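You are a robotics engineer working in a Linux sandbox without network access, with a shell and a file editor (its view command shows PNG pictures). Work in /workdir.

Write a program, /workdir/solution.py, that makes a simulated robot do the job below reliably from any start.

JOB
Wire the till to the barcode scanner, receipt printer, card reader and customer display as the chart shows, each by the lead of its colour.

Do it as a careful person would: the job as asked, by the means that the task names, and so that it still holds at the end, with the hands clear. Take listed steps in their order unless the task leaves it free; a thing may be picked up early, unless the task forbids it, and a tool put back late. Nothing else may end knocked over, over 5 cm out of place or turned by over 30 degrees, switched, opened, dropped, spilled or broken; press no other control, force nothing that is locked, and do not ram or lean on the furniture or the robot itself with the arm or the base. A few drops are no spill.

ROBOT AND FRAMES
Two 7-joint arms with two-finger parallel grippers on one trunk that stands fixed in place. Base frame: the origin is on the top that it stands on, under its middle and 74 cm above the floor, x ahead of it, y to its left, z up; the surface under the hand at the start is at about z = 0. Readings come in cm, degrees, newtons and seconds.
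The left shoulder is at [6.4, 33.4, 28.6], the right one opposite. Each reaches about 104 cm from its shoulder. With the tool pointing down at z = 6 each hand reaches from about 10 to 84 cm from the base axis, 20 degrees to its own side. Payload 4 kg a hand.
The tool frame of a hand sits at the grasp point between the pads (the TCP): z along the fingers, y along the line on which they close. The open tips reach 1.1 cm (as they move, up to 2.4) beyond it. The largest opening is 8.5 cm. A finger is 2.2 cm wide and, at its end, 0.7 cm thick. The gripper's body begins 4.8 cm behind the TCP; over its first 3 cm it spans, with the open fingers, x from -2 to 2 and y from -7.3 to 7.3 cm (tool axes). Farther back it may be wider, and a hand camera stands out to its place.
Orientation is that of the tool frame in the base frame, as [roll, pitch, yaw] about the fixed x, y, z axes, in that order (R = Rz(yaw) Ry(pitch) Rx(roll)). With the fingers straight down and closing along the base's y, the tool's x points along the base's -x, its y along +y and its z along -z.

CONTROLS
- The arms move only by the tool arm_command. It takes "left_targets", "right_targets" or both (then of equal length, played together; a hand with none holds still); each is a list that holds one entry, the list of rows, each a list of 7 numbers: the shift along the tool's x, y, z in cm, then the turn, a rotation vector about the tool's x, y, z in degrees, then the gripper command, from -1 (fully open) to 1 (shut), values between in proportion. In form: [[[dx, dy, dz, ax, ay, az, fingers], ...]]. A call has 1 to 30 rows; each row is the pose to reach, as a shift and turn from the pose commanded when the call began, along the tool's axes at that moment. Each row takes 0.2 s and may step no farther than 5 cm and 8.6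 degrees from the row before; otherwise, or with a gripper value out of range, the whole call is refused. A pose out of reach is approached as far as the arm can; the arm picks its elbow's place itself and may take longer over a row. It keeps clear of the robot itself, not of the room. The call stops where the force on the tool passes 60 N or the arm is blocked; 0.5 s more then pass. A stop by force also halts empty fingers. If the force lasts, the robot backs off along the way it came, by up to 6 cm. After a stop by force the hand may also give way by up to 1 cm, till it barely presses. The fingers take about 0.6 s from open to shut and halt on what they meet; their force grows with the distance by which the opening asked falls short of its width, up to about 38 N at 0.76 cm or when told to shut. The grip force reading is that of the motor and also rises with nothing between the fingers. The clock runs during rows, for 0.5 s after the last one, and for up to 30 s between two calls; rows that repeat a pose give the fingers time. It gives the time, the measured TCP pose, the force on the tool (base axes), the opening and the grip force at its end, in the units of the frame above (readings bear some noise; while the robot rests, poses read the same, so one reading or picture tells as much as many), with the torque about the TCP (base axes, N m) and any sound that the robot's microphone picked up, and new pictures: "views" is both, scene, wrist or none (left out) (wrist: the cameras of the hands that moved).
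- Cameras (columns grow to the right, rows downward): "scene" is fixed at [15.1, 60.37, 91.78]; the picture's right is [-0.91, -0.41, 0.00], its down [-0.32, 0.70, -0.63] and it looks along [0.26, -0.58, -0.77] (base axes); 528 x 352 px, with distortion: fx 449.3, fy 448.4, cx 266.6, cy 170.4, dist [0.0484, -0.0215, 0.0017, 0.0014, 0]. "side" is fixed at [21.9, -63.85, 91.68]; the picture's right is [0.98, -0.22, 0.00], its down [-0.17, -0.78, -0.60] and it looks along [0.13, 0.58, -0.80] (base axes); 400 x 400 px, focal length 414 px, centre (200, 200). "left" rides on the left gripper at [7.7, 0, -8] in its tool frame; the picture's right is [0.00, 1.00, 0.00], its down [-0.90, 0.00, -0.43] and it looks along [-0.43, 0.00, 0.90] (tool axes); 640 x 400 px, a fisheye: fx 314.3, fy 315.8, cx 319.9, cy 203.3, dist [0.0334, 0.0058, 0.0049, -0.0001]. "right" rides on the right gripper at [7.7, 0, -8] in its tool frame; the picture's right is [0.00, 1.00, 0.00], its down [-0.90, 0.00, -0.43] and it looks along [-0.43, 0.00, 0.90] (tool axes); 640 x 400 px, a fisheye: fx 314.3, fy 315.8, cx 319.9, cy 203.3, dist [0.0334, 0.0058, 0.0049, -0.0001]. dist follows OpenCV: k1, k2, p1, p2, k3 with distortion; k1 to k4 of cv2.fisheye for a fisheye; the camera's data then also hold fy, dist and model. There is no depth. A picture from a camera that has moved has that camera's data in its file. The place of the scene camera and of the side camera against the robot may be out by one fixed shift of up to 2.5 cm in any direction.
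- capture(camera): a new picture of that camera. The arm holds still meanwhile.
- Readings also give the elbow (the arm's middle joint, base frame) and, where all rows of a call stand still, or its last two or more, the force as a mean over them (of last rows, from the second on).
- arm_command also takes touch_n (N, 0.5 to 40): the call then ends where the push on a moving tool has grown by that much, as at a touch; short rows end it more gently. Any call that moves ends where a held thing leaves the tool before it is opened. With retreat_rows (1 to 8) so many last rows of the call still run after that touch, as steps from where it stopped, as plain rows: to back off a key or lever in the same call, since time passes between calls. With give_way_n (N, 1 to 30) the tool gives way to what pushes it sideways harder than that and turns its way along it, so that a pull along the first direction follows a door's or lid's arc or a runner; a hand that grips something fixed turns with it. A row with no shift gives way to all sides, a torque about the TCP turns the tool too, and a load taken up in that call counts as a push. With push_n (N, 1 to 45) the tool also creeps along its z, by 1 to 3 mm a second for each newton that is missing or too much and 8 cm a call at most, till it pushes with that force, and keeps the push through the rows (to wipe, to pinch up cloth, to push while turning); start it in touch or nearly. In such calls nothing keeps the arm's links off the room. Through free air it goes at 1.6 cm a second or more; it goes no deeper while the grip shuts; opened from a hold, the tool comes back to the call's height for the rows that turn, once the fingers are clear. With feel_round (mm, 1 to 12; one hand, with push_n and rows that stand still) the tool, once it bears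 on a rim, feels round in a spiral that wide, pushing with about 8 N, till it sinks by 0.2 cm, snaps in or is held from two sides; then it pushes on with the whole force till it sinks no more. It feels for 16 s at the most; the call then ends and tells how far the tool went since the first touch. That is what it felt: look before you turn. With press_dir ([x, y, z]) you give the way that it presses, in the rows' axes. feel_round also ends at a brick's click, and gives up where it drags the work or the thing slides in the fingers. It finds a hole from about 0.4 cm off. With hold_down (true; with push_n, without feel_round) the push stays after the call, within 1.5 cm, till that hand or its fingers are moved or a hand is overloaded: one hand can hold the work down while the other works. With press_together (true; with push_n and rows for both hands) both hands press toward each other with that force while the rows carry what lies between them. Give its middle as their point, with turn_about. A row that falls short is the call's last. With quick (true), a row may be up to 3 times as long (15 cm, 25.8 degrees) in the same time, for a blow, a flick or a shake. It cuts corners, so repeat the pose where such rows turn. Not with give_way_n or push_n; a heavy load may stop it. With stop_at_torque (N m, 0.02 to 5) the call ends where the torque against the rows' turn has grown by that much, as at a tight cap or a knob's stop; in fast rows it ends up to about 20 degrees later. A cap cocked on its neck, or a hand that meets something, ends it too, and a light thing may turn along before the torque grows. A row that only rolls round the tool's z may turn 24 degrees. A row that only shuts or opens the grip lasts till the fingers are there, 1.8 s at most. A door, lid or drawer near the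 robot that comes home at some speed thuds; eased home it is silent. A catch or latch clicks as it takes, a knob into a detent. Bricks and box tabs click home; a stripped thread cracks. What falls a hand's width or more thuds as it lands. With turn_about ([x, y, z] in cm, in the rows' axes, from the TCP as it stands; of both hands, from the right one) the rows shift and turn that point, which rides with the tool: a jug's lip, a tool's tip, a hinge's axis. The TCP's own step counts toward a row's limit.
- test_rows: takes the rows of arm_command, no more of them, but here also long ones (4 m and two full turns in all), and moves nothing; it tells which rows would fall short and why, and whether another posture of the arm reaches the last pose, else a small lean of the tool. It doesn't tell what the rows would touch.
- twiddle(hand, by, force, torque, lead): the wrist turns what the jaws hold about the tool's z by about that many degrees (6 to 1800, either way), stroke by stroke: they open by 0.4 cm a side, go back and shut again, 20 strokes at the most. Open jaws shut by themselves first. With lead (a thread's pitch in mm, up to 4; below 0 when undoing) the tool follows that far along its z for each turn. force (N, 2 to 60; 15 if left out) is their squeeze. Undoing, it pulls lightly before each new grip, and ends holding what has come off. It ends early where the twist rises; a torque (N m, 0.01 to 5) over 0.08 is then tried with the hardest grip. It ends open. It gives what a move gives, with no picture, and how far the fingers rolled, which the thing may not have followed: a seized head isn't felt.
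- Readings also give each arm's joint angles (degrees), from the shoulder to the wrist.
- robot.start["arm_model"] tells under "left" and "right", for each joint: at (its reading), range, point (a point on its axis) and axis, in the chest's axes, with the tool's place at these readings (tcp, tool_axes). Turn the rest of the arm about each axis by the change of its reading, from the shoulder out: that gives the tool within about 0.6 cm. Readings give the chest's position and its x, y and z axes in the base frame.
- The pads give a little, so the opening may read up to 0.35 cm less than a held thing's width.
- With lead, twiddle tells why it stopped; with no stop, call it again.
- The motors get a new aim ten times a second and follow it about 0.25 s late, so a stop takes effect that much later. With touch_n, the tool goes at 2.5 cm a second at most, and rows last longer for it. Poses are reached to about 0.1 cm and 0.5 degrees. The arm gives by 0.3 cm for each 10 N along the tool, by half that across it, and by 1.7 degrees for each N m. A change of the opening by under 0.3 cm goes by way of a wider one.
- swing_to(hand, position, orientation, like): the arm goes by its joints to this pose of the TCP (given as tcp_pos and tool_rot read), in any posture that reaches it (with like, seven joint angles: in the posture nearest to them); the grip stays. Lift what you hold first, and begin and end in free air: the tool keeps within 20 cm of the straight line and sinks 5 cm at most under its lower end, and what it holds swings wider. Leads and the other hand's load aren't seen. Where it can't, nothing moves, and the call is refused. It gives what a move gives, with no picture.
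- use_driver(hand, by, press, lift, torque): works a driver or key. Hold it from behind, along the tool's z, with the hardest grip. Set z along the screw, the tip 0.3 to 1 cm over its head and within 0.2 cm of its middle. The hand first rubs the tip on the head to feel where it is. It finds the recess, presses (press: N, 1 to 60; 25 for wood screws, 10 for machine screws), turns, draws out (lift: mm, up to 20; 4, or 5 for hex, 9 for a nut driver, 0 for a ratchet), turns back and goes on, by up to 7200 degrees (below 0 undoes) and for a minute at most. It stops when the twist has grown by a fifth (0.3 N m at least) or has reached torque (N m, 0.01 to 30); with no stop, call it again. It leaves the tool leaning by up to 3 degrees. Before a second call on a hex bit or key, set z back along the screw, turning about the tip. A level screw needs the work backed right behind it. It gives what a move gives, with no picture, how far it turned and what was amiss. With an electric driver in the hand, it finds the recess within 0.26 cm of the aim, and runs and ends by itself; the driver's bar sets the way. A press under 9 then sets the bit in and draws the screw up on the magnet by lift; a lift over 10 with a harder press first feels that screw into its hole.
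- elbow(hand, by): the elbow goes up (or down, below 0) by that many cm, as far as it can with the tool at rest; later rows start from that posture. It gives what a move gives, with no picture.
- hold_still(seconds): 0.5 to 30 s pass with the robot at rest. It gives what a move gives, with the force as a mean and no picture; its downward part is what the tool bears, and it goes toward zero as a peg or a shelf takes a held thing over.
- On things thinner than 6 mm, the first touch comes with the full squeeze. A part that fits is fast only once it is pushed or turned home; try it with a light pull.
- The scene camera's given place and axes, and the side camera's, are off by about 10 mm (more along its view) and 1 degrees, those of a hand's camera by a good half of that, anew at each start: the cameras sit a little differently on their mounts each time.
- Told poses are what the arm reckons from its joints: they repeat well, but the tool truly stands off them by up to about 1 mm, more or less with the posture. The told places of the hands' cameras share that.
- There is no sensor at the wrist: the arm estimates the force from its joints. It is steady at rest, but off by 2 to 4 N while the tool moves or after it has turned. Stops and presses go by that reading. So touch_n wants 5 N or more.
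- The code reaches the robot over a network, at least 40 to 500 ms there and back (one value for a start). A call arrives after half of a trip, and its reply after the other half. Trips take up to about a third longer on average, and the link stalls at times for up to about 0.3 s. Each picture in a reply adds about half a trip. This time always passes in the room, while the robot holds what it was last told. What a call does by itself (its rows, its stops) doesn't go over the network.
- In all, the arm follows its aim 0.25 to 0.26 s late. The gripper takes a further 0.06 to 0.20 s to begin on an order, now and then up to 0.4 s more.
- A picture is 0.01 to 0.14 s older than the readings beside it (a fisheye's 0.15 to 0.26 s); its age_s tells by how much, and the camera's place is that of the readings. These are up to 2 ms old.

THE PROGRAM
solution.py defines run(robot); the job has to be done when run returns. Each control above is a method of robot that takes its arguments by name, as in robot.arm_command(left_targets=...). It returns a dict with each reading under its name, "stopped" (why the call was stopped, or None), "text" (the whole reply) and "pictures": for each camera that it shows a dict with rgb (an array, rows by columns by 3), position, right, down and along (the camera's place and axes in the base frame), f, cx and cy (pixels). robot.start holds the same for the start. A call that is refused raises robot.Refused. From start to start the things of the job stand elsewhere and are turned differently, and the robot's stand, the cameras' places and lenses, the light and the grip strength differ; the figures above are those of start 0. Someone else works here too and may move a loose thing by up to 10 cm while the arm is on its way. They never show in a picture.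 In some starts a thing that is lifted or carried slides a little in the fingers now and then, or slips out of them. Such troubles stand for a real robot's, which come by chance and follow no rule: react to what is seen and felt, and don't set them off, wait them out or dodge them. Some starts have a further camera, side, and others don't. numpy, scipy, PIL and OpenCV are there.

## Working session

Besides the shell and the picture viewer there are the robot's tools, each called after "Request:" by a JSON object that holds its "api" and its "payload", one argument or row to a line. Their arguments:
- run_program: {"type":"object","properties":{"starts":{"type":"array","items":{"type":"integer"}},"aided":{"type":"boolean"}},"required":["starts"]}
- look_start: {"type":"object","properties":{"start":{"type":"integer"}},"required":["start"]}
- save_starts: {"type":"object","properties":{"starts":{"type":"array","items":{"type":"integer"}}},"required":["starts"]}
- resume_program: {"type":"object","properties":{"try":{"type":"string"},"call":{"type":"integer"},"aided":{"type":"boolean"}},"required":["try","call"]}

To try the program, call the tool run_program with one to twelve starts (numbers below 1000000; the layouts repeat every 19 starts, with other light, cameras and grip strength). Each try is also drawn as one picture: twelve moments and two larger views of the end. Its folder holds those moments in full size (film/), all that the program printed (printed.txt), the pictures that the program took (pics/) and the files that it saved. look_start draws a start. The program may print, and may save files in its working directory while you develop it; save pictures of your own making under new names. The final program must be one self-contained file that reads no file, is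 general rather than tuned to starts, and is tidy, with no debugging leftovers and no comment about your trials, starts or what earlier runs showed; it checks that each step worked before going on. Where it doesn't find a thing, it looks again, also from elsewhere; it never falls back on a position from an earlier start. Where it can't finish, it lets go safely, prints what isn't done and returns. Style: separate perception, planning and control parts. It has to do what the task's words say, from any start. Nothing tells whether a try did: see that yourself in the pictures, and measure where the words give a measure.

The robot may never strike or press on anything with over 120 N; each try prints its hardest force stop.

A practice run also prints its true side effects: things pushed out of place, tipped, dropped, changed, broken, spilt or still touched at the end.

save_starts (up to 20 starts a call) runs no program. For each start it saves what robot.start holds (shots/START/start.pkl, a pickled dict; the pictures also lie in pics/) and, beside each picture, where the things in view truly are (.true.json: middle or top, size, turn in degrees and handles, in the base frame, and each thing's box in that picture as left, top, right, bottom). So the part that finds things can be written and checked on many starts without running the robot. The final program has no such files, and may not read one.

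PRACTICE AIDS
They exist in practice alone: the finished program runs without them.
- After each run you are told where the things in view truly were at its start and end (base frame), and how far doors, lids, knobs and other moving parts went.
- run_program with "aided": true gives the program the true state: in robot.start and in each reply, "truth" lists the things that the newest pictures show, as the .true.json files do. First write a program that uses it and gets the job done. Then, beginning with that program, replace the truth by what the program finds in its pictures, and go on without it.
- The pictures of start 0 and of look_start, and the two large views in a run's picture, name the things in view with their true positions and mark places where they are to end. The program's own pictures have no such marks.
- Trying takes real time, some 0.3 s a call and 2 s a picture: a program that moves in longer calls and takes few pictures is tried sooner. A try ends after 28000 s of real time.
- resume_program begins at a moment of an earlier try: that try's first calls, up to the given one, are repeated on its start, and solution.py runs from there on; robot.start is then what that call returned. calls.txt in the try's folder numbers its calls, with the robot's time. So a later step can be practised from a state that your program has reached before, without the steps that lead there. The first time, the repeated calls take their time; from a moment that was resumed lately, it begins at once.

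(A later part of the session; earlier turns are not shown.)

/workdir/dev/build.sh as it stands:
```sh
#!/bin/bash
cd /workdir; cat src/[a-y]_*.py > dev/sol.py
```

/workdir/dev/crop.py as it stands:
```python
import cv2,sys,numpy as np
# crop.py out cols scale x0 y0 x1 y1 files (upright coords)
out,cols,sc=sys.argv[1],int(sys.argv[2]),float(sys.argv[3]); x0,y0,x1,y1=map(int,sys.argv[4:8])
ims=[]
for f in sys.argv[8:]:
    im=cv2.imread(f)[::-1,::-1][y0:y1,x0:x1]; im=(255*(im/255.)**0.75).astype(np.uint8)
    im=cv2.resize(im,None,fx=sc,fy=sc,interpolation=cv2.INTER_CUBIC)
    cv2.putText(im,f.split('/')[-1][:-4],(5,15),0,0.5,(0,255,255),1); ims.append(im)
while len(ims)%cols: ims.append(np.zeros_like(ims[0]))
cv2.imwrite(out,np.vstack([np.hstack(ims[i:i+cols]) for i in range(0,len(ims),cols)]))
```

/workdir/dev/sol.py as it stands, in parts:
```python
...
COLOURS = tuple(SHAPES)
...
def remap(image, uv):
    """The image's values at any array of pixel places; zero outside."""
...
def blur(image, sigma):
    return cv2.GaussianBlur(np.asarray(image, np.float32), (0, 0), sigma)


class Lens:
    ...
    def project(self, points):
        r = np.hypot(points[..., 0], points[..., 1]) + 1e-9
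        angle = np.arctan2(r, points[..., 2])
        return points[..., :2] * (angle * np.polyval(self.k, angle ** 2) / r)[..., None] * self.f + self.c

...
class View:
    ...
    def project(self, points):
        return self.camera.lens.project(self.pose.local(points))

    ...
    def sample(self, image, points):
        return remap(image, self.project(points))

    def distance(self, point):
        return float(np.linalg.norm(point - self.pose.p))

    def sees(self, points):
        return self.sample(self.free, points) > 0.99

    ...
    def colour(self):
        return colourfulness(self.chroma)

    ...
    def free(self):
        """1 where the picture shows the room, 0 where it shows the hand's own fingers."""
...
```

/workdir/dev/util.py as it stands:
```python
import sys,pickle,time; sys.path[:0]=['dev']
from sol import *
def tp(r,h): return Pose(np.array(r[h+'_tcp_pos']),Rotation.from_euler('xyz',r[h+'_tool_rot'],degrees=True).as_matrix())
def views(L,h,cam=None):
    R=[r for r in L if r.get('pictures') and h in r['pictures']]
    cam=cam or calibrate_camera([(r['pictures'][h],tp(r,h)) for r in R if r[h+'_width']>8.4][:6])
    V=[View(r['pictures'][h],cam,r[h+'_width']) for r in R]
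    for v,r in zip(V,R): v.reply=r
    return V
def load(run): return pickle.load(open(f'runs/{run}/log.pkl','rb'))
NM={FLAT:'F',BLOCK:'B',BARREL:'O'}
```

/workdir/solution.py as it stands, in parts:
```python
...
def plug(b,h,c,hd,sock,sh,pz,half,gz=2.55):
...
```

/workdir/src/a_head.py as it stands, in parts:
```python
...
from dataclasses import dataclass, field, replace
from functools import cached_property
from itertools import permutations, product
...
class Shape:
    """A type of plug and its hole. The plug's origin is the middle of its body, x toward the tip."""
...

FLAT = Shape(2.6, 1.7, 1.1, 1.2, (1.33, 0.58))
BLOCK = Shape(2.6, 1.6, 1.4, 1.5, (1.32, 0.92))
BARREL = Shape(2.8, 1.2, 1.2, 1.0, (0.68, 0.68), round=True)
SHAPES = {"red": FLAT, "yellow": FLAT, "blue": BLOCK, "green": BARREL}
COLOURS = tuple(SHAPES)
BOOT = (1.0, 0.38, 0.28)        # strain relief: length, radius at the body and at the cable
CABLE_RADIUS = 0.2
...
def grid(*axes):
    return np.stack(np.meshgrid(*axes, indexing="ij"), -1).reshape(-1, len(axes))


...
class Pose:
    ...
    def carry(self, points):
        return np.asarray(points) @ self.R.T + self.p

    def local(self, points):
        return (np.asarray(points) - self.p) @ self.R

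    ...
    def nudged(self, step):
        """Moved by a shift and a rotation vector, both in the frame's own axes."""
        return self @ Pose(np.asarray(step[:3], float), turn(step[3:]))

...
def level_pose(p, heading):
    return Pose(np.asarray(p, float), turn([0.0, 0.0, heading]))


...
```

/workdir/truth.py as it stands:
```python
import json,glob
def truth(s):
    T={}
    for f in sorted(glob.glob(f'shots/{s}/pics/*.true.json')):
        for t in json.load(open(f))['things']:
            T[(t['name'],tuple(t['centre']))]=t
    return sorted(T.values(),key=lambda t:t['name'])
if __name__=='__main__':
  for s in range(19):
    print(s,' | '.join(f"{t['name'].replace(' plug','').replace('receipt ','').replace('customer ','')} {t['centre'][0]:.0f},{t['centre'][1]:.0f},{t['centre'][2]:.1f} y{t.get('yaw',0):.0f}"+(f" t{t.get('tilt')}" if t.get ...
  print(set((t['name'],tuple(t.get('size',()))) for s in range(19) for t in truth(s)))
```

View /tmp/a.png

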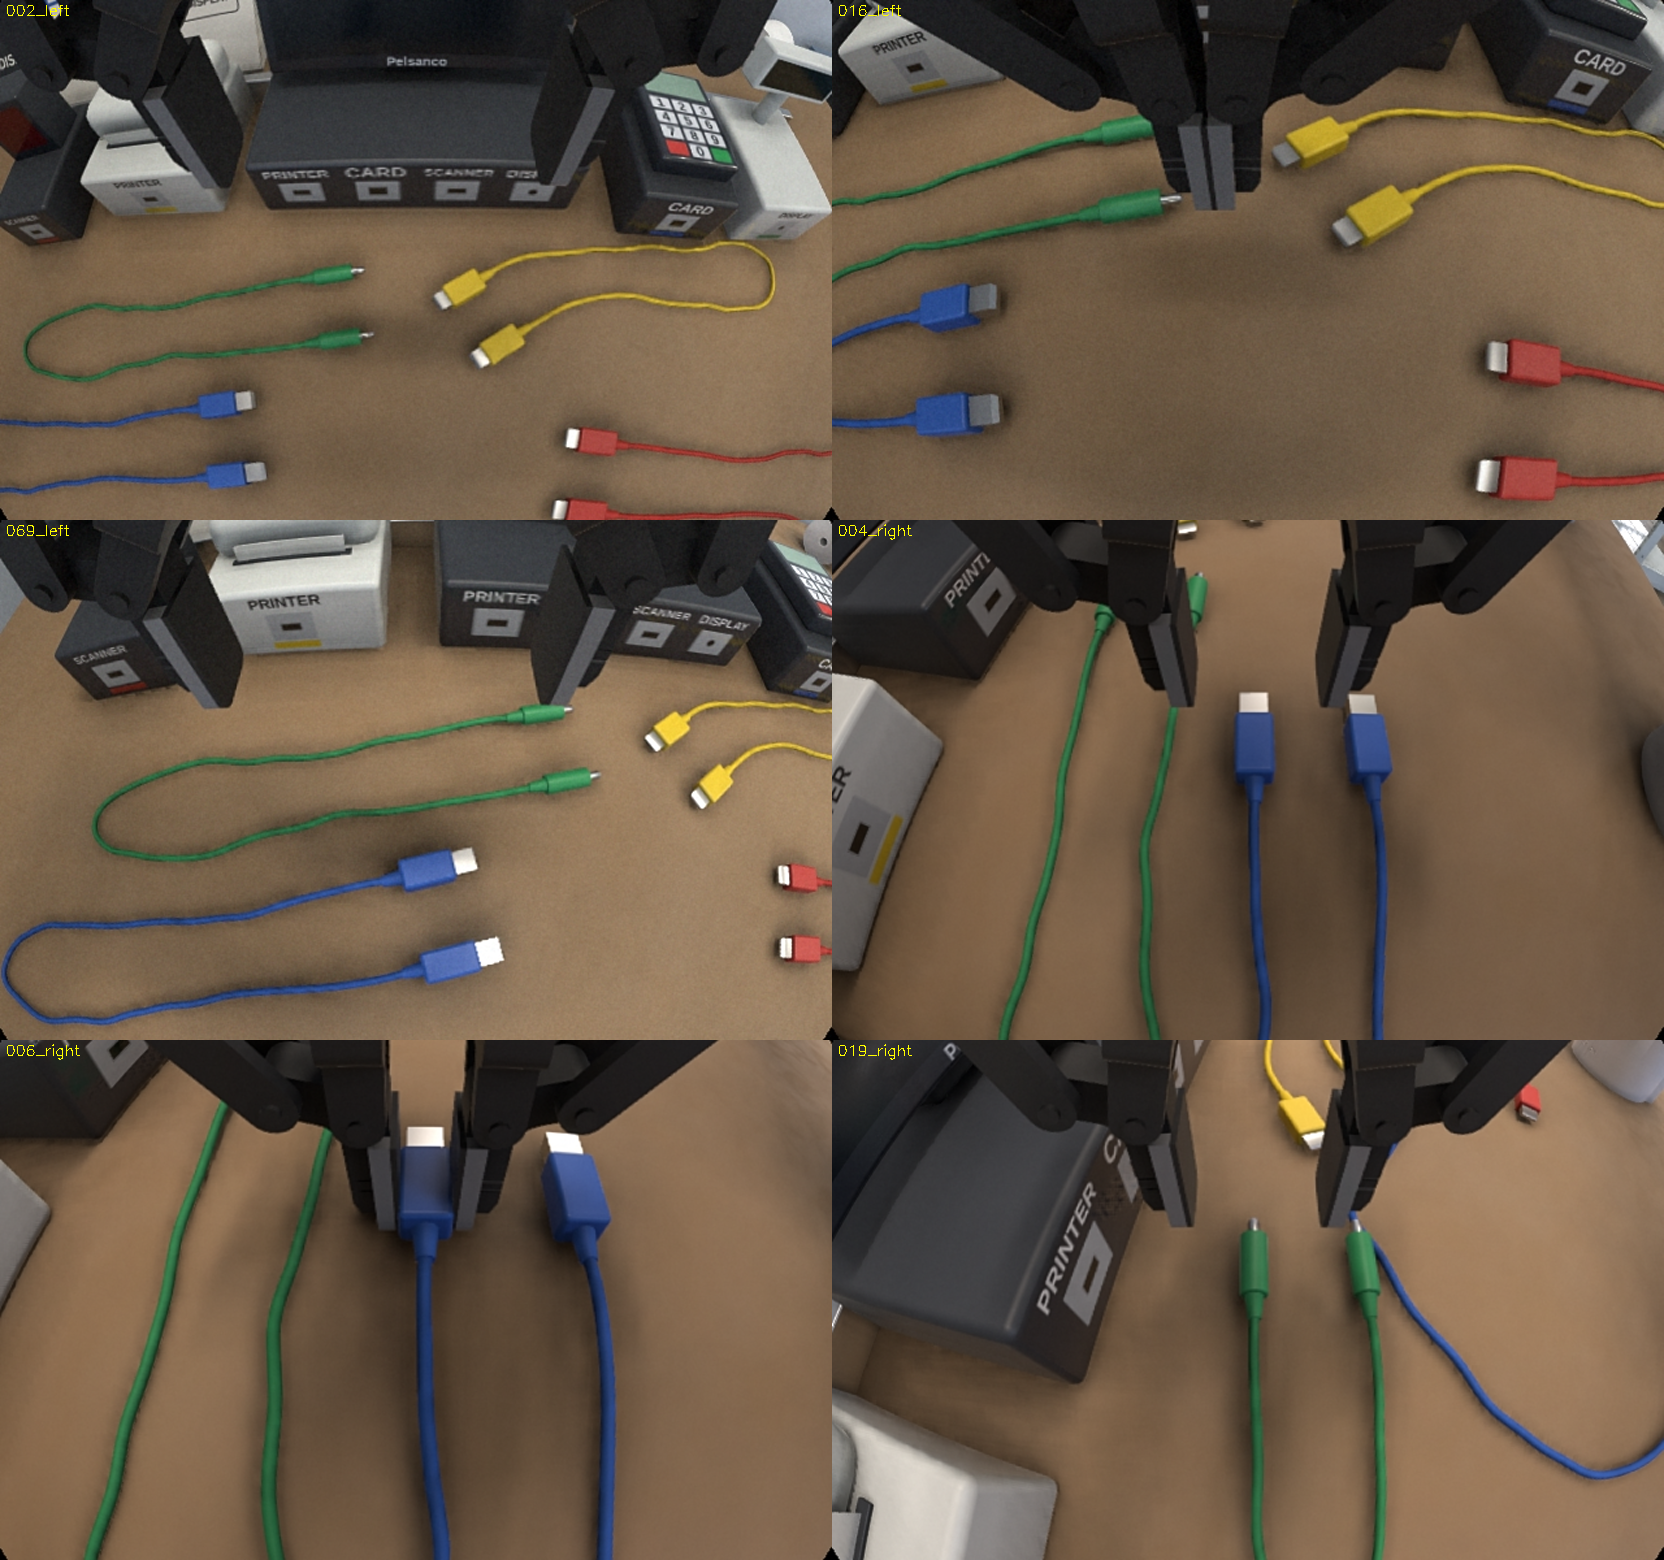

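```bash
cd /workdir; cat > dev/tcol.py <<'E'
from util import *
V=views(load('003_start0'),'left'); W=views(load('006_start0'),'right',views(load('003_start0'),'right')[0].camera)
ims=[]
for v in (V[0],V[7],W[1],W[3],W[8],W[11]):
    o=np.zeros(v.rgb.shape,np.float32)
    for c,b in zip(COLOURS,((0,0,1),(0,1,1),(1,.3,0),(0,1,0))): o+=v.colour[c][...,None]*np.array(b)/1.5
    o+=(1-v.free[...,None])*0.2
    ims.append(np.hstack([v.rgb[::-1,::-1,::-1],np.clip(o*255,0,255)[::-1,::-1]]))
cv2.imwrite('/tmp/a.png',np.vstack(ims[:4]).astype(np.uint8))
E
python dev/tcol.py
```

```text
(no output)
```

View /tmp/a.png

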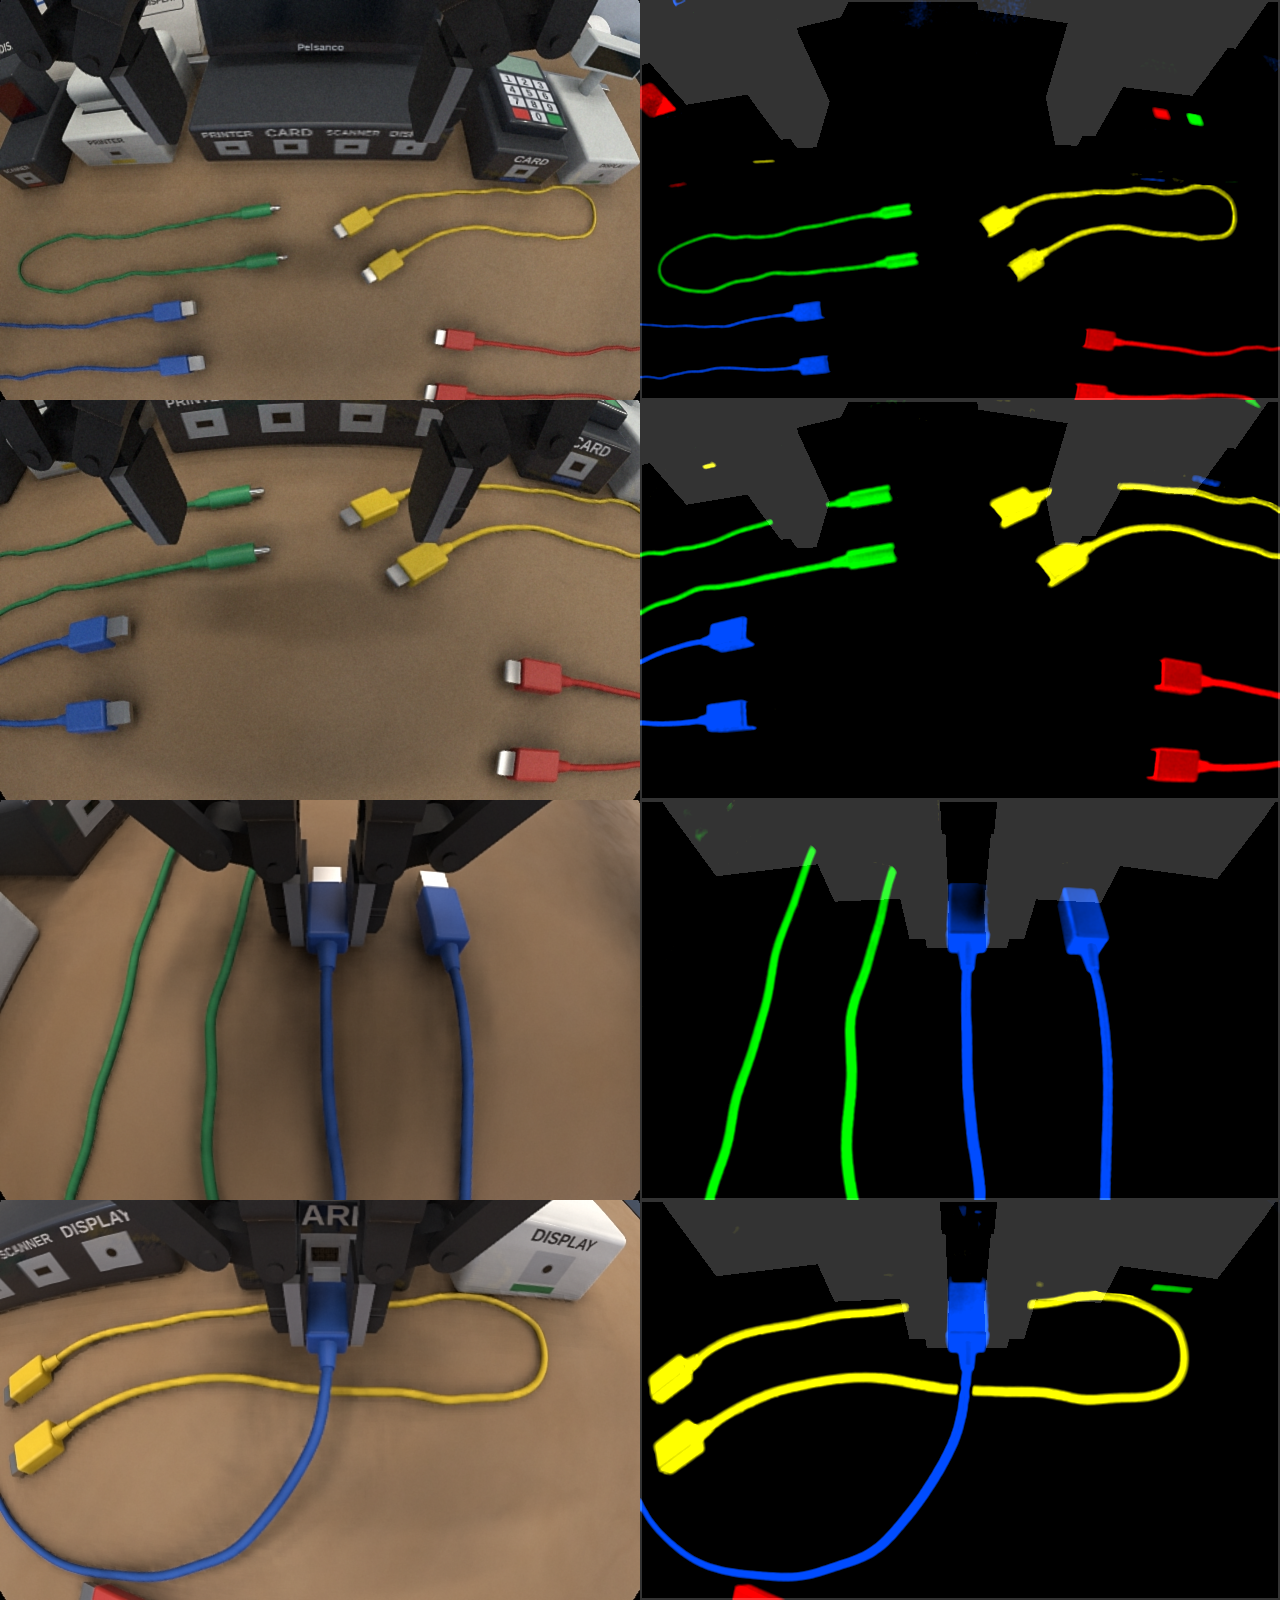

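```bash
cd /workdir; cat > src/d_plugs.py <<'E'

# ======================================================================================
# Perception: plugs
# ======================================================================================

@dataclass
class Plug:
    """A plug: the pose of its body's middle, x toward the tip and z through a broad side."""
    colour: str
    pose: Pose
    score: float = 0.0          # how well its outline fits the pictures, up to 1
    distance: float = np.inf    # from the nearest camera that saw it

    @property
    def shape(self):
        return SHAPES[self.colour]


def prism(xs, widths, heights, is_round):
    """The corners of a box or a cone between two stations of the x axis."""
    angles = np.linspace(0.0, 2 * np.pi, 12, endpoint=False)
    section = np.column_stack([np.cos(angles), np.sin(angles)]) * 1.02 if is_round else grid([-1, 1], [-1, 1])
    return np.concatenate([np.column_stack([np.full(len(section), x), section * (w / 2, h / 2)])
                           for x, w, h in zip(xs, widths, heights)])


@cache
def plug_parts(shape):
    """The corners of the body, the boot and the metal tip."""
    half, boot = shape.length / 2, (2 * BOOT[1], 2 * BOOT[2])
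    return (prism((-half, half), [shape.width] * 2, [shape.height] * 2, shape.round),
            prism((-half, -half - BOOT[0]), boot, boot, True),
            prism((half, half + shape.tip), *[[size - 0.12] * 2 for size in shape.hole], shape.round))


def outside(points, corners):
    """How far 2-D points lie outside the convex hull of the corners; negative inside."""
    hull = corners[cv2.convexHull(corners.astype(np.float32), returnPoints=False)[:, 0]]
    normals = (np.roll(hull, -1, axis=0) - hull)[:, ::-1] * (1, -1)
    normals /= np.linalg.norm(normals, axis=1)[:, None] + 1e-12
    return (points @ normals.T - np.sum(hull * normals, axis=1)).max(axis=1)


class PlugPatch:
    """The pixels of one view round a plug, to be explained by the plug's outline."""

    def __init__(self, view, plug, margin=0.7):
        self.view, self.shape = view, plug.shape
        self.distance = view.distance(plug.pose.p)
        axis = (plug.pose.p - view.pose.p) / self.distance
        across = np.cross(axis, view.pose.R[:, 1])
        across /= np.linalg.norm(across)
        self.axes = np.column_stack([across, np.cross(axis, across), axis])
        self.pixel = self.distance / view.camera.lens.f[0]
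        stride = max(1, round(0.06 / self.pixel))
        span = np.arange(-4.5, 4.5, stride * self.pixel) / self.pixel
        pixels = np.round(view.project(plug.pose.p)) + np.round(grid(span, span))
        points = self.flatten(view.rays(pixels))
        half = self.shape.length / 2
        zone = prism((-half - BOOT[0] + margin - 0.1, half + self.shape.tip - margin),
                     [self.shape.width] * 2, [self.shape.height] * 2, self.shape.round)
        near = outside(points, self.flatten(plug.pose.carry(zone) - view.pose.p)) < margin
        pixels, points = pixels[near], points[near]
        others = np.max([remap(view.colour[c], pixels) for c in COLOURS if c != plug.colour], axis=0)
        keep = (remap(view.free, pixels) > 0.99) & (others < 0.4)
        self.share = keep.mean()
        self.pixels, self.points = pixels[keep], points[keep]
        self.seen = np.minimum(remap(view.colour[plug.colour], self.pixels), 1.0) if keep.any() else np.zeros(0)

    def flatten(self, rays):
        d = rays @ self.axes
        return d[:, :2] / d[:, 2:] * self.distance

    def cover(self, pose, grow=0.0):
        """How much of each pixel the body, the boot and the tip fill."""
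        body, boot, tip = (outside(self.points, self.flatten(pose.carry(part) - self.view.pose.p)) / self.pixel
                           for part in plug_parts(self.shape))
        body, boot, tip = ndtr((grow - body) / 1.2), ndtr((grow - boot) / 1.2), ndtr((-grow - tip) / 1.2)
        if pose.local(self.view.pose.p)[0] > self.shape.length / 2:
            return body * (1.0 - tip), boot * (1.0 - body), tip
        return body, boot * (1.0 - body), tip * (1.0 - body)

    def misfit(self, pose, grow):
        body, boot, _ = self.cover(pose, grow)
        return body + boot - self.seen

    def score(self, pose, grow):
        """The worst of: the body is filled, the boot is filled, the rest is empty, the tip is grey."""
        body, boot, tip = self.cover(pose, grow)
        rest, filled = np.clip(1.0 - body - boot, 0.0, 1.0), np.minimum(self.seen / 0.6, 1.0)
        grey = np.linalg.norm(remap(self.view.chroma, self.pixels), axis=1) > 0.12

        def mean(values, weights):
            return (np.sum(values * weights ** 3) + 1.5) / (np.sum(weights ** 3) + 2.0)

        return float(min(mean(filled, body), 0.15 + mean(filled, boot), mean(1.0 - filled, rest),
                         0.4 + mean(grey * (1.0 - filled), tip)))


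def fit_plug(views, plug, spread, rounds=2):
    """The plug moved to fit the views; spread is how far it may be off along and about its own axes."""
    spread = np.asarray(spread, float)
    loose, start = spread > 0, plug.pose

    def placed(x):
        step = np.zeros(6)
        step[loose] = x[1:] * spread[loose]
        return start.nudged(step)

    x = np.zeros(1 + loose.sum())
    for _ in range(rounds):
        patches = [p for p in (PlugPatch(v, replace(plug, pose=placed(x))) for v in views) if p.share > 0.3]
        if not patches:
            return replace(plug, score=0.0)
        weights = [1.0 / (1.0 + (ndimage.uniform_filter1d(np.abs(p.misfit(placed(x), x[0])), 5) / 0.7) ** 4)
                   for p in patches]

        def misfit(x):
            return np.concatenate([p.misfit(placed(x), x[0]) * w for p, w in zip(patches, weights)]
                                  + [1.0 * x[1:], 2.0 * x[:1]])

        x = least_squares(misfit, x, method="lm", max_nfev=25 * len(x), ftol=1e-4, xtol=1e-4).x
    score = np.average([p.score(placed(x), x[0]) for p in patches], weights=[p.share ** 4 for p in patches])
    return Plug(plug.colour, placed(x), float(score), min(p.distance for p in patches))


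ON_DESK = (1.0, 1.0, 0.0, 0.0, 0.0, 20.0)


def plug_guesses(view, colour):
    """Level poses on the desk for the patches of this colour that are too thick to be cable."""
    shape = SHAPES[colour]
    image = np.minimum(view.colour[colour], 1.0) * view.free
    depth = blur(cv2.distanceTransform((image > 0.4).astype(np.uint8), cv2.DIST_L2, 5), 1.5)
    rows, columns = np.nonzero((depth == cv2.dilate(depth, np.ones((9, 9)))) & (depth > 1.8))
    rays = view.rays(np.column_stack([columns, rows]))
    reach = (shape.height / 2 - view.pose.p[2]) / np.minimum(rays[:, 2], -1e-3)
    radius = depth[rows, columns] * reach / view.camera.lens.f[0]
    side = shape.width / 2 + 0.55
    probes = np.array([(x, y * shape.width, 1.0) for x in (-0.9, 0.0, 0.9) for y in (-0.3, 0.0, 0.3)]
                      + [(x, 0.0, 1.5) for x in (-1.8, -2.2, -2.6)] + [(2.1, 0.0, -3.0)]
                      + [(x, y, -1.0) for x in (-1.0, 0.0, 1.0) for y in (-side, side)]
                      + [(-2.3, y, -1.5) for y in (-0.8, 0.8)])
    x, y, heading = grid(*[np.arange(-0.9, 1.0, 0.3)] * 2, np.radians(np.arange(0.0, 360.0, 10.0))).T[..., None]
    offsets = np.stack(np.broadcast_arrays(x + probes[:, 0] * np.cos(heading) - probes[:, 1] * np.sin(heading),
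                                           y + probes[:, 0] * np.sin(heading) + probes[:, 1] * np.cos(heading),
                                           0.0), -1)
    soft, guesses = blur(image, 1.0), []
    for i in np.argsort(-radius):
        spot = view.pose.p + reach[i] * rays[i]
        if 0.36 < radius[i] < 1.6 and reach[i] < 65.0 and all(np.linalg.norm(spot - g.pose.p) > 1.3 for g in guesses):
            merit = view.sample(soft, spot + offsets) @ probes[:, 2]
            best = np.argmax(merit)
            if merit[best] > 7.0:
                pose = level_pose(spot + (x[best, 0], y[best, 0], 0.0), np.degrees(heading[best, 0]))
                guesses.append(Plug(colour, pose))
    return guesses


def find_plugs(view, colours=COLOURS):
    fits = (fit_plug([view], guess, ON_DESK) for colour in colours for guess in plug_guesses(view, colour))
    return [plug for plug in fits if plug.score > 0.72]
E
sed -i 's/from functools import cached_property/from functools import cache, cached_property/' src/a_head.py
cat > dev/tplug.py <<'E'
from util import *
V=views(load('003_start0'),'left')
for i,v in enumerate(V):
    if i in (2,3,4,5): continue
    t=time.time(); P=[fit_plug([v],g,ON_DESK) for c in COLOURS for g in plug_guesses(v,c)]
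    print(i,f'{time.time()-t:.1f}s',' | '.join(f"{p.colour[0]} {p.pose.p[0]:.2f} {p.pose.p[1]:.2f} h{p.pose.heading:.0f} s{p.score:.2f}" for p in sorted(P,key=lambda p:(p.colour,p.pose.p[0]))))
E
dev/build.sh; python dev/tplug.py; python -c "
from truth import *
for t in truth(0):
    if 'plug' in t['name']: print(t['name'],t['centre'],t['yaw']+90,t['size'])"
```

```text
0 1.1s b 22.58 2.52 h-77 s0.98 | b 27.26 3.62 h-77 s0.98 | g 32.37 -4.60 h-80 s0.96 | g 37.14 -3.81 h-80 s0.98 | g 50.17 -41.49 h97 s0.51 | r 20.18 -20.86 h78 s0.97 | r 24.87 -21.98 h77 s0.97 | r 50.55 -36.18 h-93 s0.66 | y 32.01 -15.76 h120 s0.97 | y 36.14 -13.30 h120 s0.97
1 1.9s b 22.57 2.61 h-76 s0.96 | b 27.28 3.59 h-76 s0.97 | g 32.38 -4.55 h-80 s0.96 | g 37.16 -3.84 h-79 s0.90 | r 20.21 -20.85 h77 s0.97 | r 24.88 -21.93 h77 s0.97 | y 31.98 -15.74 h120 s0.96 | y 35.68 -12.63 h148 s0.52
6 1.4s b 22.58 2.50 h-77 s0.97 | b 27.26 3.59 h-76 s0.97 | g 32.38 -4.69 h-80 s0.98 | r 20.20 -20.91 h77 s0.96 | r 24.88 -21.93 h77 s0.97 | y 31.95 -15.71 h120 s0.97
7 1.2s b 22.60 2.46 h-77 s0.97 | b 27.30 3.61 h-76 s0.96 | g 32.44 -4.74 h-80 s0.98 | g 37.22 -3.89 h-80 s0.98 | r 20.21 -20.96 h77 s0.97 | r 24.89 -22.06 h77 s0.97 | y 32.02 -15.83 h121 s0.96 | y 36.17 -13.38 h120 s0.97
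8 1.1s b 27.22 3.73 h-78 s0.94 | g 32.46 -4.74 h-80 s0.98 | g 37.24 -3.89 h-80 s0.98 | g 60.24 -54.95 h-95 s0.83 | y 32.02 -15.78 h120 s0.97 | y 36.16 -13.37 h120 s0.97
9 1.5s b 26.95 2.65 h-122 s0.43 | b 27.80 3.99 h62 s0.45 | g 32.47 -4.76 h-80 s0.98 | g 37.22 -3.63 h-79 s0.94 | y 32.07 -15.85 h120 s0.96 | y 36.57 -13.98 h-37 s0.43
10 0.5s g 32.37 -4.51 h-80 s0.96 | g 37.14 -3.85 h-80 s0.99 | y 32.02 -15.71 h121 s0.96 | y 36.13 -13.27 h121 s0.96
11 0.6s g 32.37 -4.65 h-80 s0.96 | g 37.12 -3.82 h-80 s0.97 | g 60.50 -49.97 h68 s0.95 | y 32.13 -16.00 h120 s0.91 | y 36.15 -13.44 h121 s0.93
12 0.8s b 22.50 2.50 h-77 s0.95 | b 27.24 3.59 h-77 s0.94 | g 32.34 -4.61 h-80 s0.95 | g 37.10 -3.76 h-80 s0.96 | g 56.69 -40.56 h92 s0.90 | r 57.12 -33.53 h-115 s0.88 | y 31.96 -15.75 h121 s0.98 | y 36.09 -13.28 h120 s0.98
13 1.1s b 22.50 2.39 h-75 s0.94 | b 27.21 3.45 h-78 s0.94 | g 32.33 -4.75 h-80 s0.90 | g 37.07 -3.88 h-80 s0.95 | g 48.99 -36.24 h63 s0.80 | r 20.09 -20.52 h111 s0.50 | r 24.86 -22.03 h77 s0.99 | r 49.29 -30.08 h-101 s0.68 | y 31.97 -15.85 h120 s0.97 | y 36.08 -13.38 h120 s0.97
14 0.6s g 32.38 -4.68 h-80 s0.98 | g 37.13 -3.86 h-80 s0.98 | r 20.25 -20.84 h77 s0.95 | r 24.90 -21.93 h77 s0.96 | y 31.97 -15.76 h121 s0.95 | y 36.13 -13.35 h121 s0.94
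15 0.8s b 27.24 3.72 h-77 s0.96 | g 32.40 -4.64 h-80 s0.97 | g 37.15 -3.81 h-80 s0.98 | g 50.40 -46.04 h-80 s0.57 | r 50.73 -38.64 h90 s0.74 | y 32.03 -15.74 h121 s0.98 | y 36.16 -13.30 h120 s0.98
16 0.6s b 27.17 3.56 h-77 s0.97 | g 32.39 -4.62 h-80 s0.97 | g 37.15 -3.77 h-80 s0.98 | g 46.54 -42.72 h82 s0.39 | r 24.93 -21.99 h79 s0.96 | r 46.92 -36.64 h88 s0.50 | y 32.06 -15.75 h121 s0.97 | y 36.19 -13.29 h121 s0.98
17 0.7s g 32.38 -4.70 h-80 s0.98 | g 37.10 -3.74 h-80 s0.96 | g 56.83 -53.48 h-97 s0.78 | r 57.55 -46.17 h-83 s0.87 | y 31.98 -15.73 h121 s0.97 | y 36.09 -13.27 h120 s0.97
18 0.7s b 27.26 3.62 h-76 s0.97 | g 32.37 -4.63 h-80 s0.97 | g 37.10 -3.76 h-80 s0.97 | r 57.62 -41.09 h126 s0.90 | y 32.00 -15.64 h120 s0.97 | y 36.12 -13.27 h121 s0.95
19 2.0s b 27.29 3.65 h-77 s0.95 | g 32.46 -4.53 h-80 s0.96 | g 32.50 -4.74 h-80 s0.99 | g 37.27 -3.89 h-80 s0.99 | y 32.10 -15.82 h121 s0.96 | y 36.26 -13.39 h120 s0.95
20 1.2s b 27.29 4.70 h81 s0.78 | g 32.38 -4.61 h-80 s0.98 | g 37.15 -3.76 h-80 s0.98 | y 32.08 -15.91 h120 s0.94 | y 36.15 -13.37 h121 s0.93
21 0.7s g 32.38 -4.67 h-80 s0.97 | g 37.14 -3.80 h-80 s0.97 | y 32.00 -15.81 h121 s0.96 | y 36.12 -13.39 h121 s0.94
22 0.5s g 32.36 -4.64 h-80 s0.98 | g 37.12 -3.76 h-79 s0.96 | y 31.96 -15.78 h120 s0.97 | y 36.12 -13.40 h121 s0.96
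23 0.2s g 32.42 -4.65 h-80 s0.94 | g 37.15 -3.82 h-80 s0.90
24 0.3s g 32.40 -4.70 h-80 s0.97 | g 37.15 -3.89 h-80 s0.98
25 0.2s b 27.29 3.83 h-78 s0.97 | g 37.10 -3.42 h-80 s0.93
26 0.1s b 27.10 5.44 h-74 s0.59
27 0.2s g 37.11 -3.93 h-80 s0.97 | r 61.21 38.35 h-61 s0.95
28 0.8s b 22.59 2.60 h-77 s0.99 | b 27.28 3.64 h-77 s0.99 | g 32.39 -4.61 h-80 s0.98 | g 37.13 -3.75 h-79 s0.97 | r 20.28 -20.74 h76 s0.98 | r 24.93 -21.82 h77 s0.96 | r 54.49 -45.33 h118 s0.90 | y 32.03 -15.67 h121 s0.95 | y 36.17 -13.27 h120 s0.94
29 0.5s b 22.62 2.59 h-77 s0.98 | b 27.28 3.71 h-78 s0.98 | g 32.43 -4.56 h-80 s0.96 | g 37.17 -3.72 h-80 s0.96 | g 73.24 25.27 h-98 s0.78 | g 73.34 39.54 h79 s0.78 | r 20.30 -20.80 h76 s0.94 | r 24.96 -21.90 h77 s0.95 | y 32.14 -15.77 h121 s0.94 | y 36.23 -13.32 h122 s0.94
blue plug [27.4, 3.4, 0.7] -77.0 [1.6, 1.4, 5.1]
blue plug [22.7, 2.4, 0.7] -77.0 [1.6, 1.4, 5.1]
green plug [37.2, -3.9, 0.6] -80.0 [1.2, 1.2, 4.8]
green plug [32.5, -4.7, 0.6] -80.0 [1.2, 1.2, 4.8]
red plug [24.9, -22.0, 0.6] 77.0 [1.7, 1.1, 4.7]
red plug [20.3, -20.9, 0.6] 77.0 [1.7, 1.1, 4.7]
yellow plug [36.2, -13.3, 0.6] 121.0 [1.7, 1.1, 4.7]
yellow plug [32.1, -15.8, 0.6] 121.0 [1.7, 1.1, 4.7]
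```

```bash
cd /workdir; cat > dev/fitshape.py <<'E'
from util import *
import sol
V=views(load('003_start0'),'left')
T={'blue':[(27.28,3.6,-77),(22.58,2.5,-77)],'green':[(37.15,-3.8,-80),(32.38,-4.65,-80)],'yellow':[(36.13,-13.3,120.5),(32.0,-15.75,120.5)],'red':[(24.9,-21.95,77),(20.2,-20.9,77)]}
for c,ps in T.items():
  for x,y,h in ps:
    sh=SHAPES[c]; pl=Plug(c,level_pose([x,y,sh.height/2],h))
    P=[PlugPatch(v,pl,1.0) for v in V if v.distance(pl.pose.p)<24 and v.sees(pl.pose.carry(np.concatenate(plug_parts(sh)))).all()]
    if len(P)<3: continue
    for p in P:
        ch=remap(p.view.chroma,p.pixels); g=-p.view.camera.desk
        p.grey=np.clip((ch@g/(g@g)-0.15)/0.5,0,1)*(p.seen<0.1)
    def f(z):
        L,W,H,tip,bl,b0,b1,tw,th,grow=z[:10]; half=L/2; out=[]
        parts=(prism((-half,half),[W]*2,[H]*2,sh.round),prism((-half,-half-bl),(2*b0,2*b1),(2*b0,2*b1),True),prism((half,half+tip),[tw]*2,[th]*2,sh.round))
        sol.plug_parts=lambda s:parts
        for i,p in enumerate(P):
            d=z[10+3*i:13+3*i]
            b,bo,t=p.cover(pl.pose.nudged([d[0],d[1],0,0,0,d[2]*10]),grow)
            out+=[b+bo-p.seen,0.5*(t-p.grey)*(p.seen<0.1),d*3]
        return np.concatenate(out)
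    z=np.r_[sh.length,sh.width,sh.height,sh.tip,*BOOT,sh.hole[0]-.12,sh.hole[1]-.12,0,np.zeros(3*len(P))]
    r=least_squares(f,z,loss='soft_l1',f_scale=0.3,max_nfev=15)
    print(c,len(P),'L W H tip bl b0 b1 tw th grow',r.x[:10].round(2),r.x[10:].reshape(-1,3).mean(0).round(2))
    sol.plug_parts=plug_parts
E
time python dev/fitshape.py;  P=runs/003_start0/pics; python dev/crop.py /tmp/a.png 2 3 170 110 470 260 $P/048_left.png $P/050_left.png $P/052_left.png $P/023_left.png
```

```text
blue 10 L W H tip bl b0 b1 tw th grow [ 2.64  1.46  1.18  1.24  3.36  0.37 -0.    1.23  0.54  0.02] [-0.08  0.01  0.03]
blue 8 L W H tip bl b0 b1 tw th grow [2.48 1.35 1.12 1.42 3.04 0.27 0.   1.4  0.5  1.19] [-0.09  0.01  0.09]
green 16 L W H tip bl b0 b1 tw th grow [2.68 1.15 1.16 0.9  2.53 0.43 0.04 0.44 0.5  0.2 ] [0.09 0.01 0.02]
green 15 L W H tip bl b0 b1 tw th grow [ 2.72  1.18  1.2   0.87  2.48  0.44  0.06  0.47  0.46 -0.1 ] [0.08 0.02 0.04]
yellow 13 L W H tip bl b0 b1 tw th grow [2.68 1.65 0.93 0.99 2.87 0.43 0.05 1.27 0.32 0.66] [-0.02 -0.   -0.03]
yellow 19 L W H tip bl b0 b1 tw th grow [2.7  1.7  0.91 0.98 2.71 0.46 0.09 1.27 0.26 0.24] [-0.01  0.01 -0.04]
red 7 L W H tip bl b0 b1 tw th grow [2.3  1.24 0.65 1.24 1.75 0.19 0.   1.59 0.63 3.75] [-0.03  0.02 -0.05]
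red 7 L W H tip bl b0 b1 tw th grow [ 2.52  1.71  1.04  1.06  2.13  0.42  0.17  1.27 -0.   -0.06] [-0.01  0.   -0.04]
real	3m51.254s
user	4m24.367s
sys	0m17.686s
```

View /tmp/a.png

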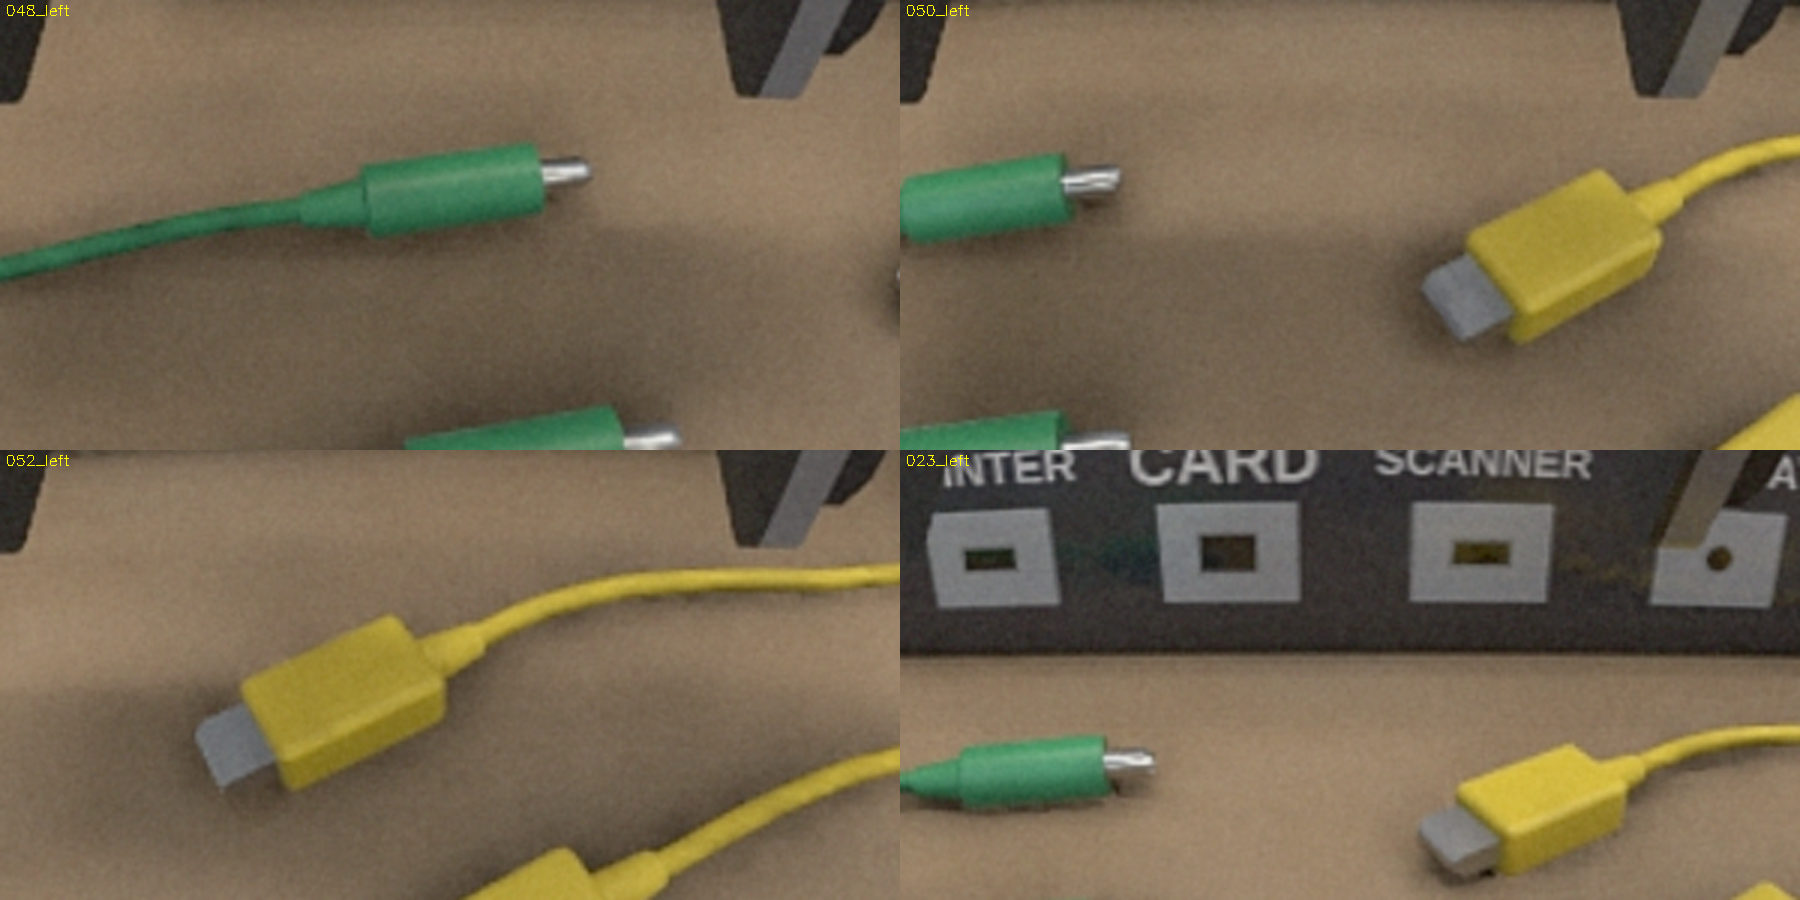

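```bash
cd /workdir; python - <<'E'
import re
s=open('src/a_head.py').read()
s=s.replace("FLAT = Shape(2.6, 1.7, 1.1, 1.2,","FLAT = Shape(2.6, 1.7, 1.1, 1.0,").replace("BLOCK = Shape(2.6, 1.6, 1.4, 1.5,","BLOCK = Shape(2.8, 1.6, 1.4, 1.2,").replace("BARREL = Shape(2.8, 1.2, 1.2, 1.0,","BARREL = Shape(2.8, 1.2, 1.2, 0.9,").replace("BOOT = (1.0, 0.38, 0.28)","BOOT = (1.1, 0.42, 0.26)")
open('src/a_head.py','w').write(s)
s=open('src/d_plugs.py').read()
s=s.replace('''    return (prism((-half, half), [shape.width] * 2, [shape.height] * 2, shape.round),
''','''    body = prism((-half, half), [shape.width] * 2, [shape.height] * 2, shape.round)
    if not shape.round:
        body = np.concatenate([body - 0.09 * np.sign(body) * (1 - axis) for axis in np.eye(3)])
    return (body,
''')
open('src/d_plugs.py','w').write(s)
E
dev/build.sh; cat >> dev/util.py <<'E'
def overlay(v,pl,sc=6,r=42):
    c=np.round(v.project(pl.pose.p)).astype(int); r=int(3.3*314/v.distance(pl.pose.p)); sc=400/(2*r)
    M=np.array([[-sc,0,200+sc*c[0]],[0,-sc,200+sc*c[1]]])
    im=cv2.warpAffine((255*(v.rgb[...,::-1]/255)**.8).astype(np.uint8),M,(400,400),flags=cv2.INTER_CUBIC)
    for part in plug_parts(pl.shape):
        uv=v.project(pl.pose.carry(part))@M[:,:2].T+M[:,2]
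        cv2.polylines(im,[cv2.convexHull((uv*16).astype(np.int32))],True,(255,0,255),1,cv2.LINE_AA,4)
    return im
def montage(ims,cols,out='/tmp/a.png'):
    ims=list(ims)
    while len(ims)%cols: ims.append(np.zeros_like(ims[0]))
    cv2.imwrite(out,np.vstack([np.hstack(ims[i:i+cols]) for i in range(0,len(ims),cols)]))
E
cat > dev/tover.py <<'E'
from util import *
V=views(load('003_start0'),'left'); W=views(load('006_start0'),'right',views(load('003_start0'),'right')[0].camera)
ims=[]
for v,cs in ((V[19],['green']),(V[21],['yellow']),(V[7],['blue','red']),(V[28],['blue']),(W[0],['blue']),(W[8],['green'])):
    for p in find_plugs(v,cs): ims.append(overlay(v,p))
montage(ims[:16],4)
E
python dev/tover.py
```

```text
(no output)
```

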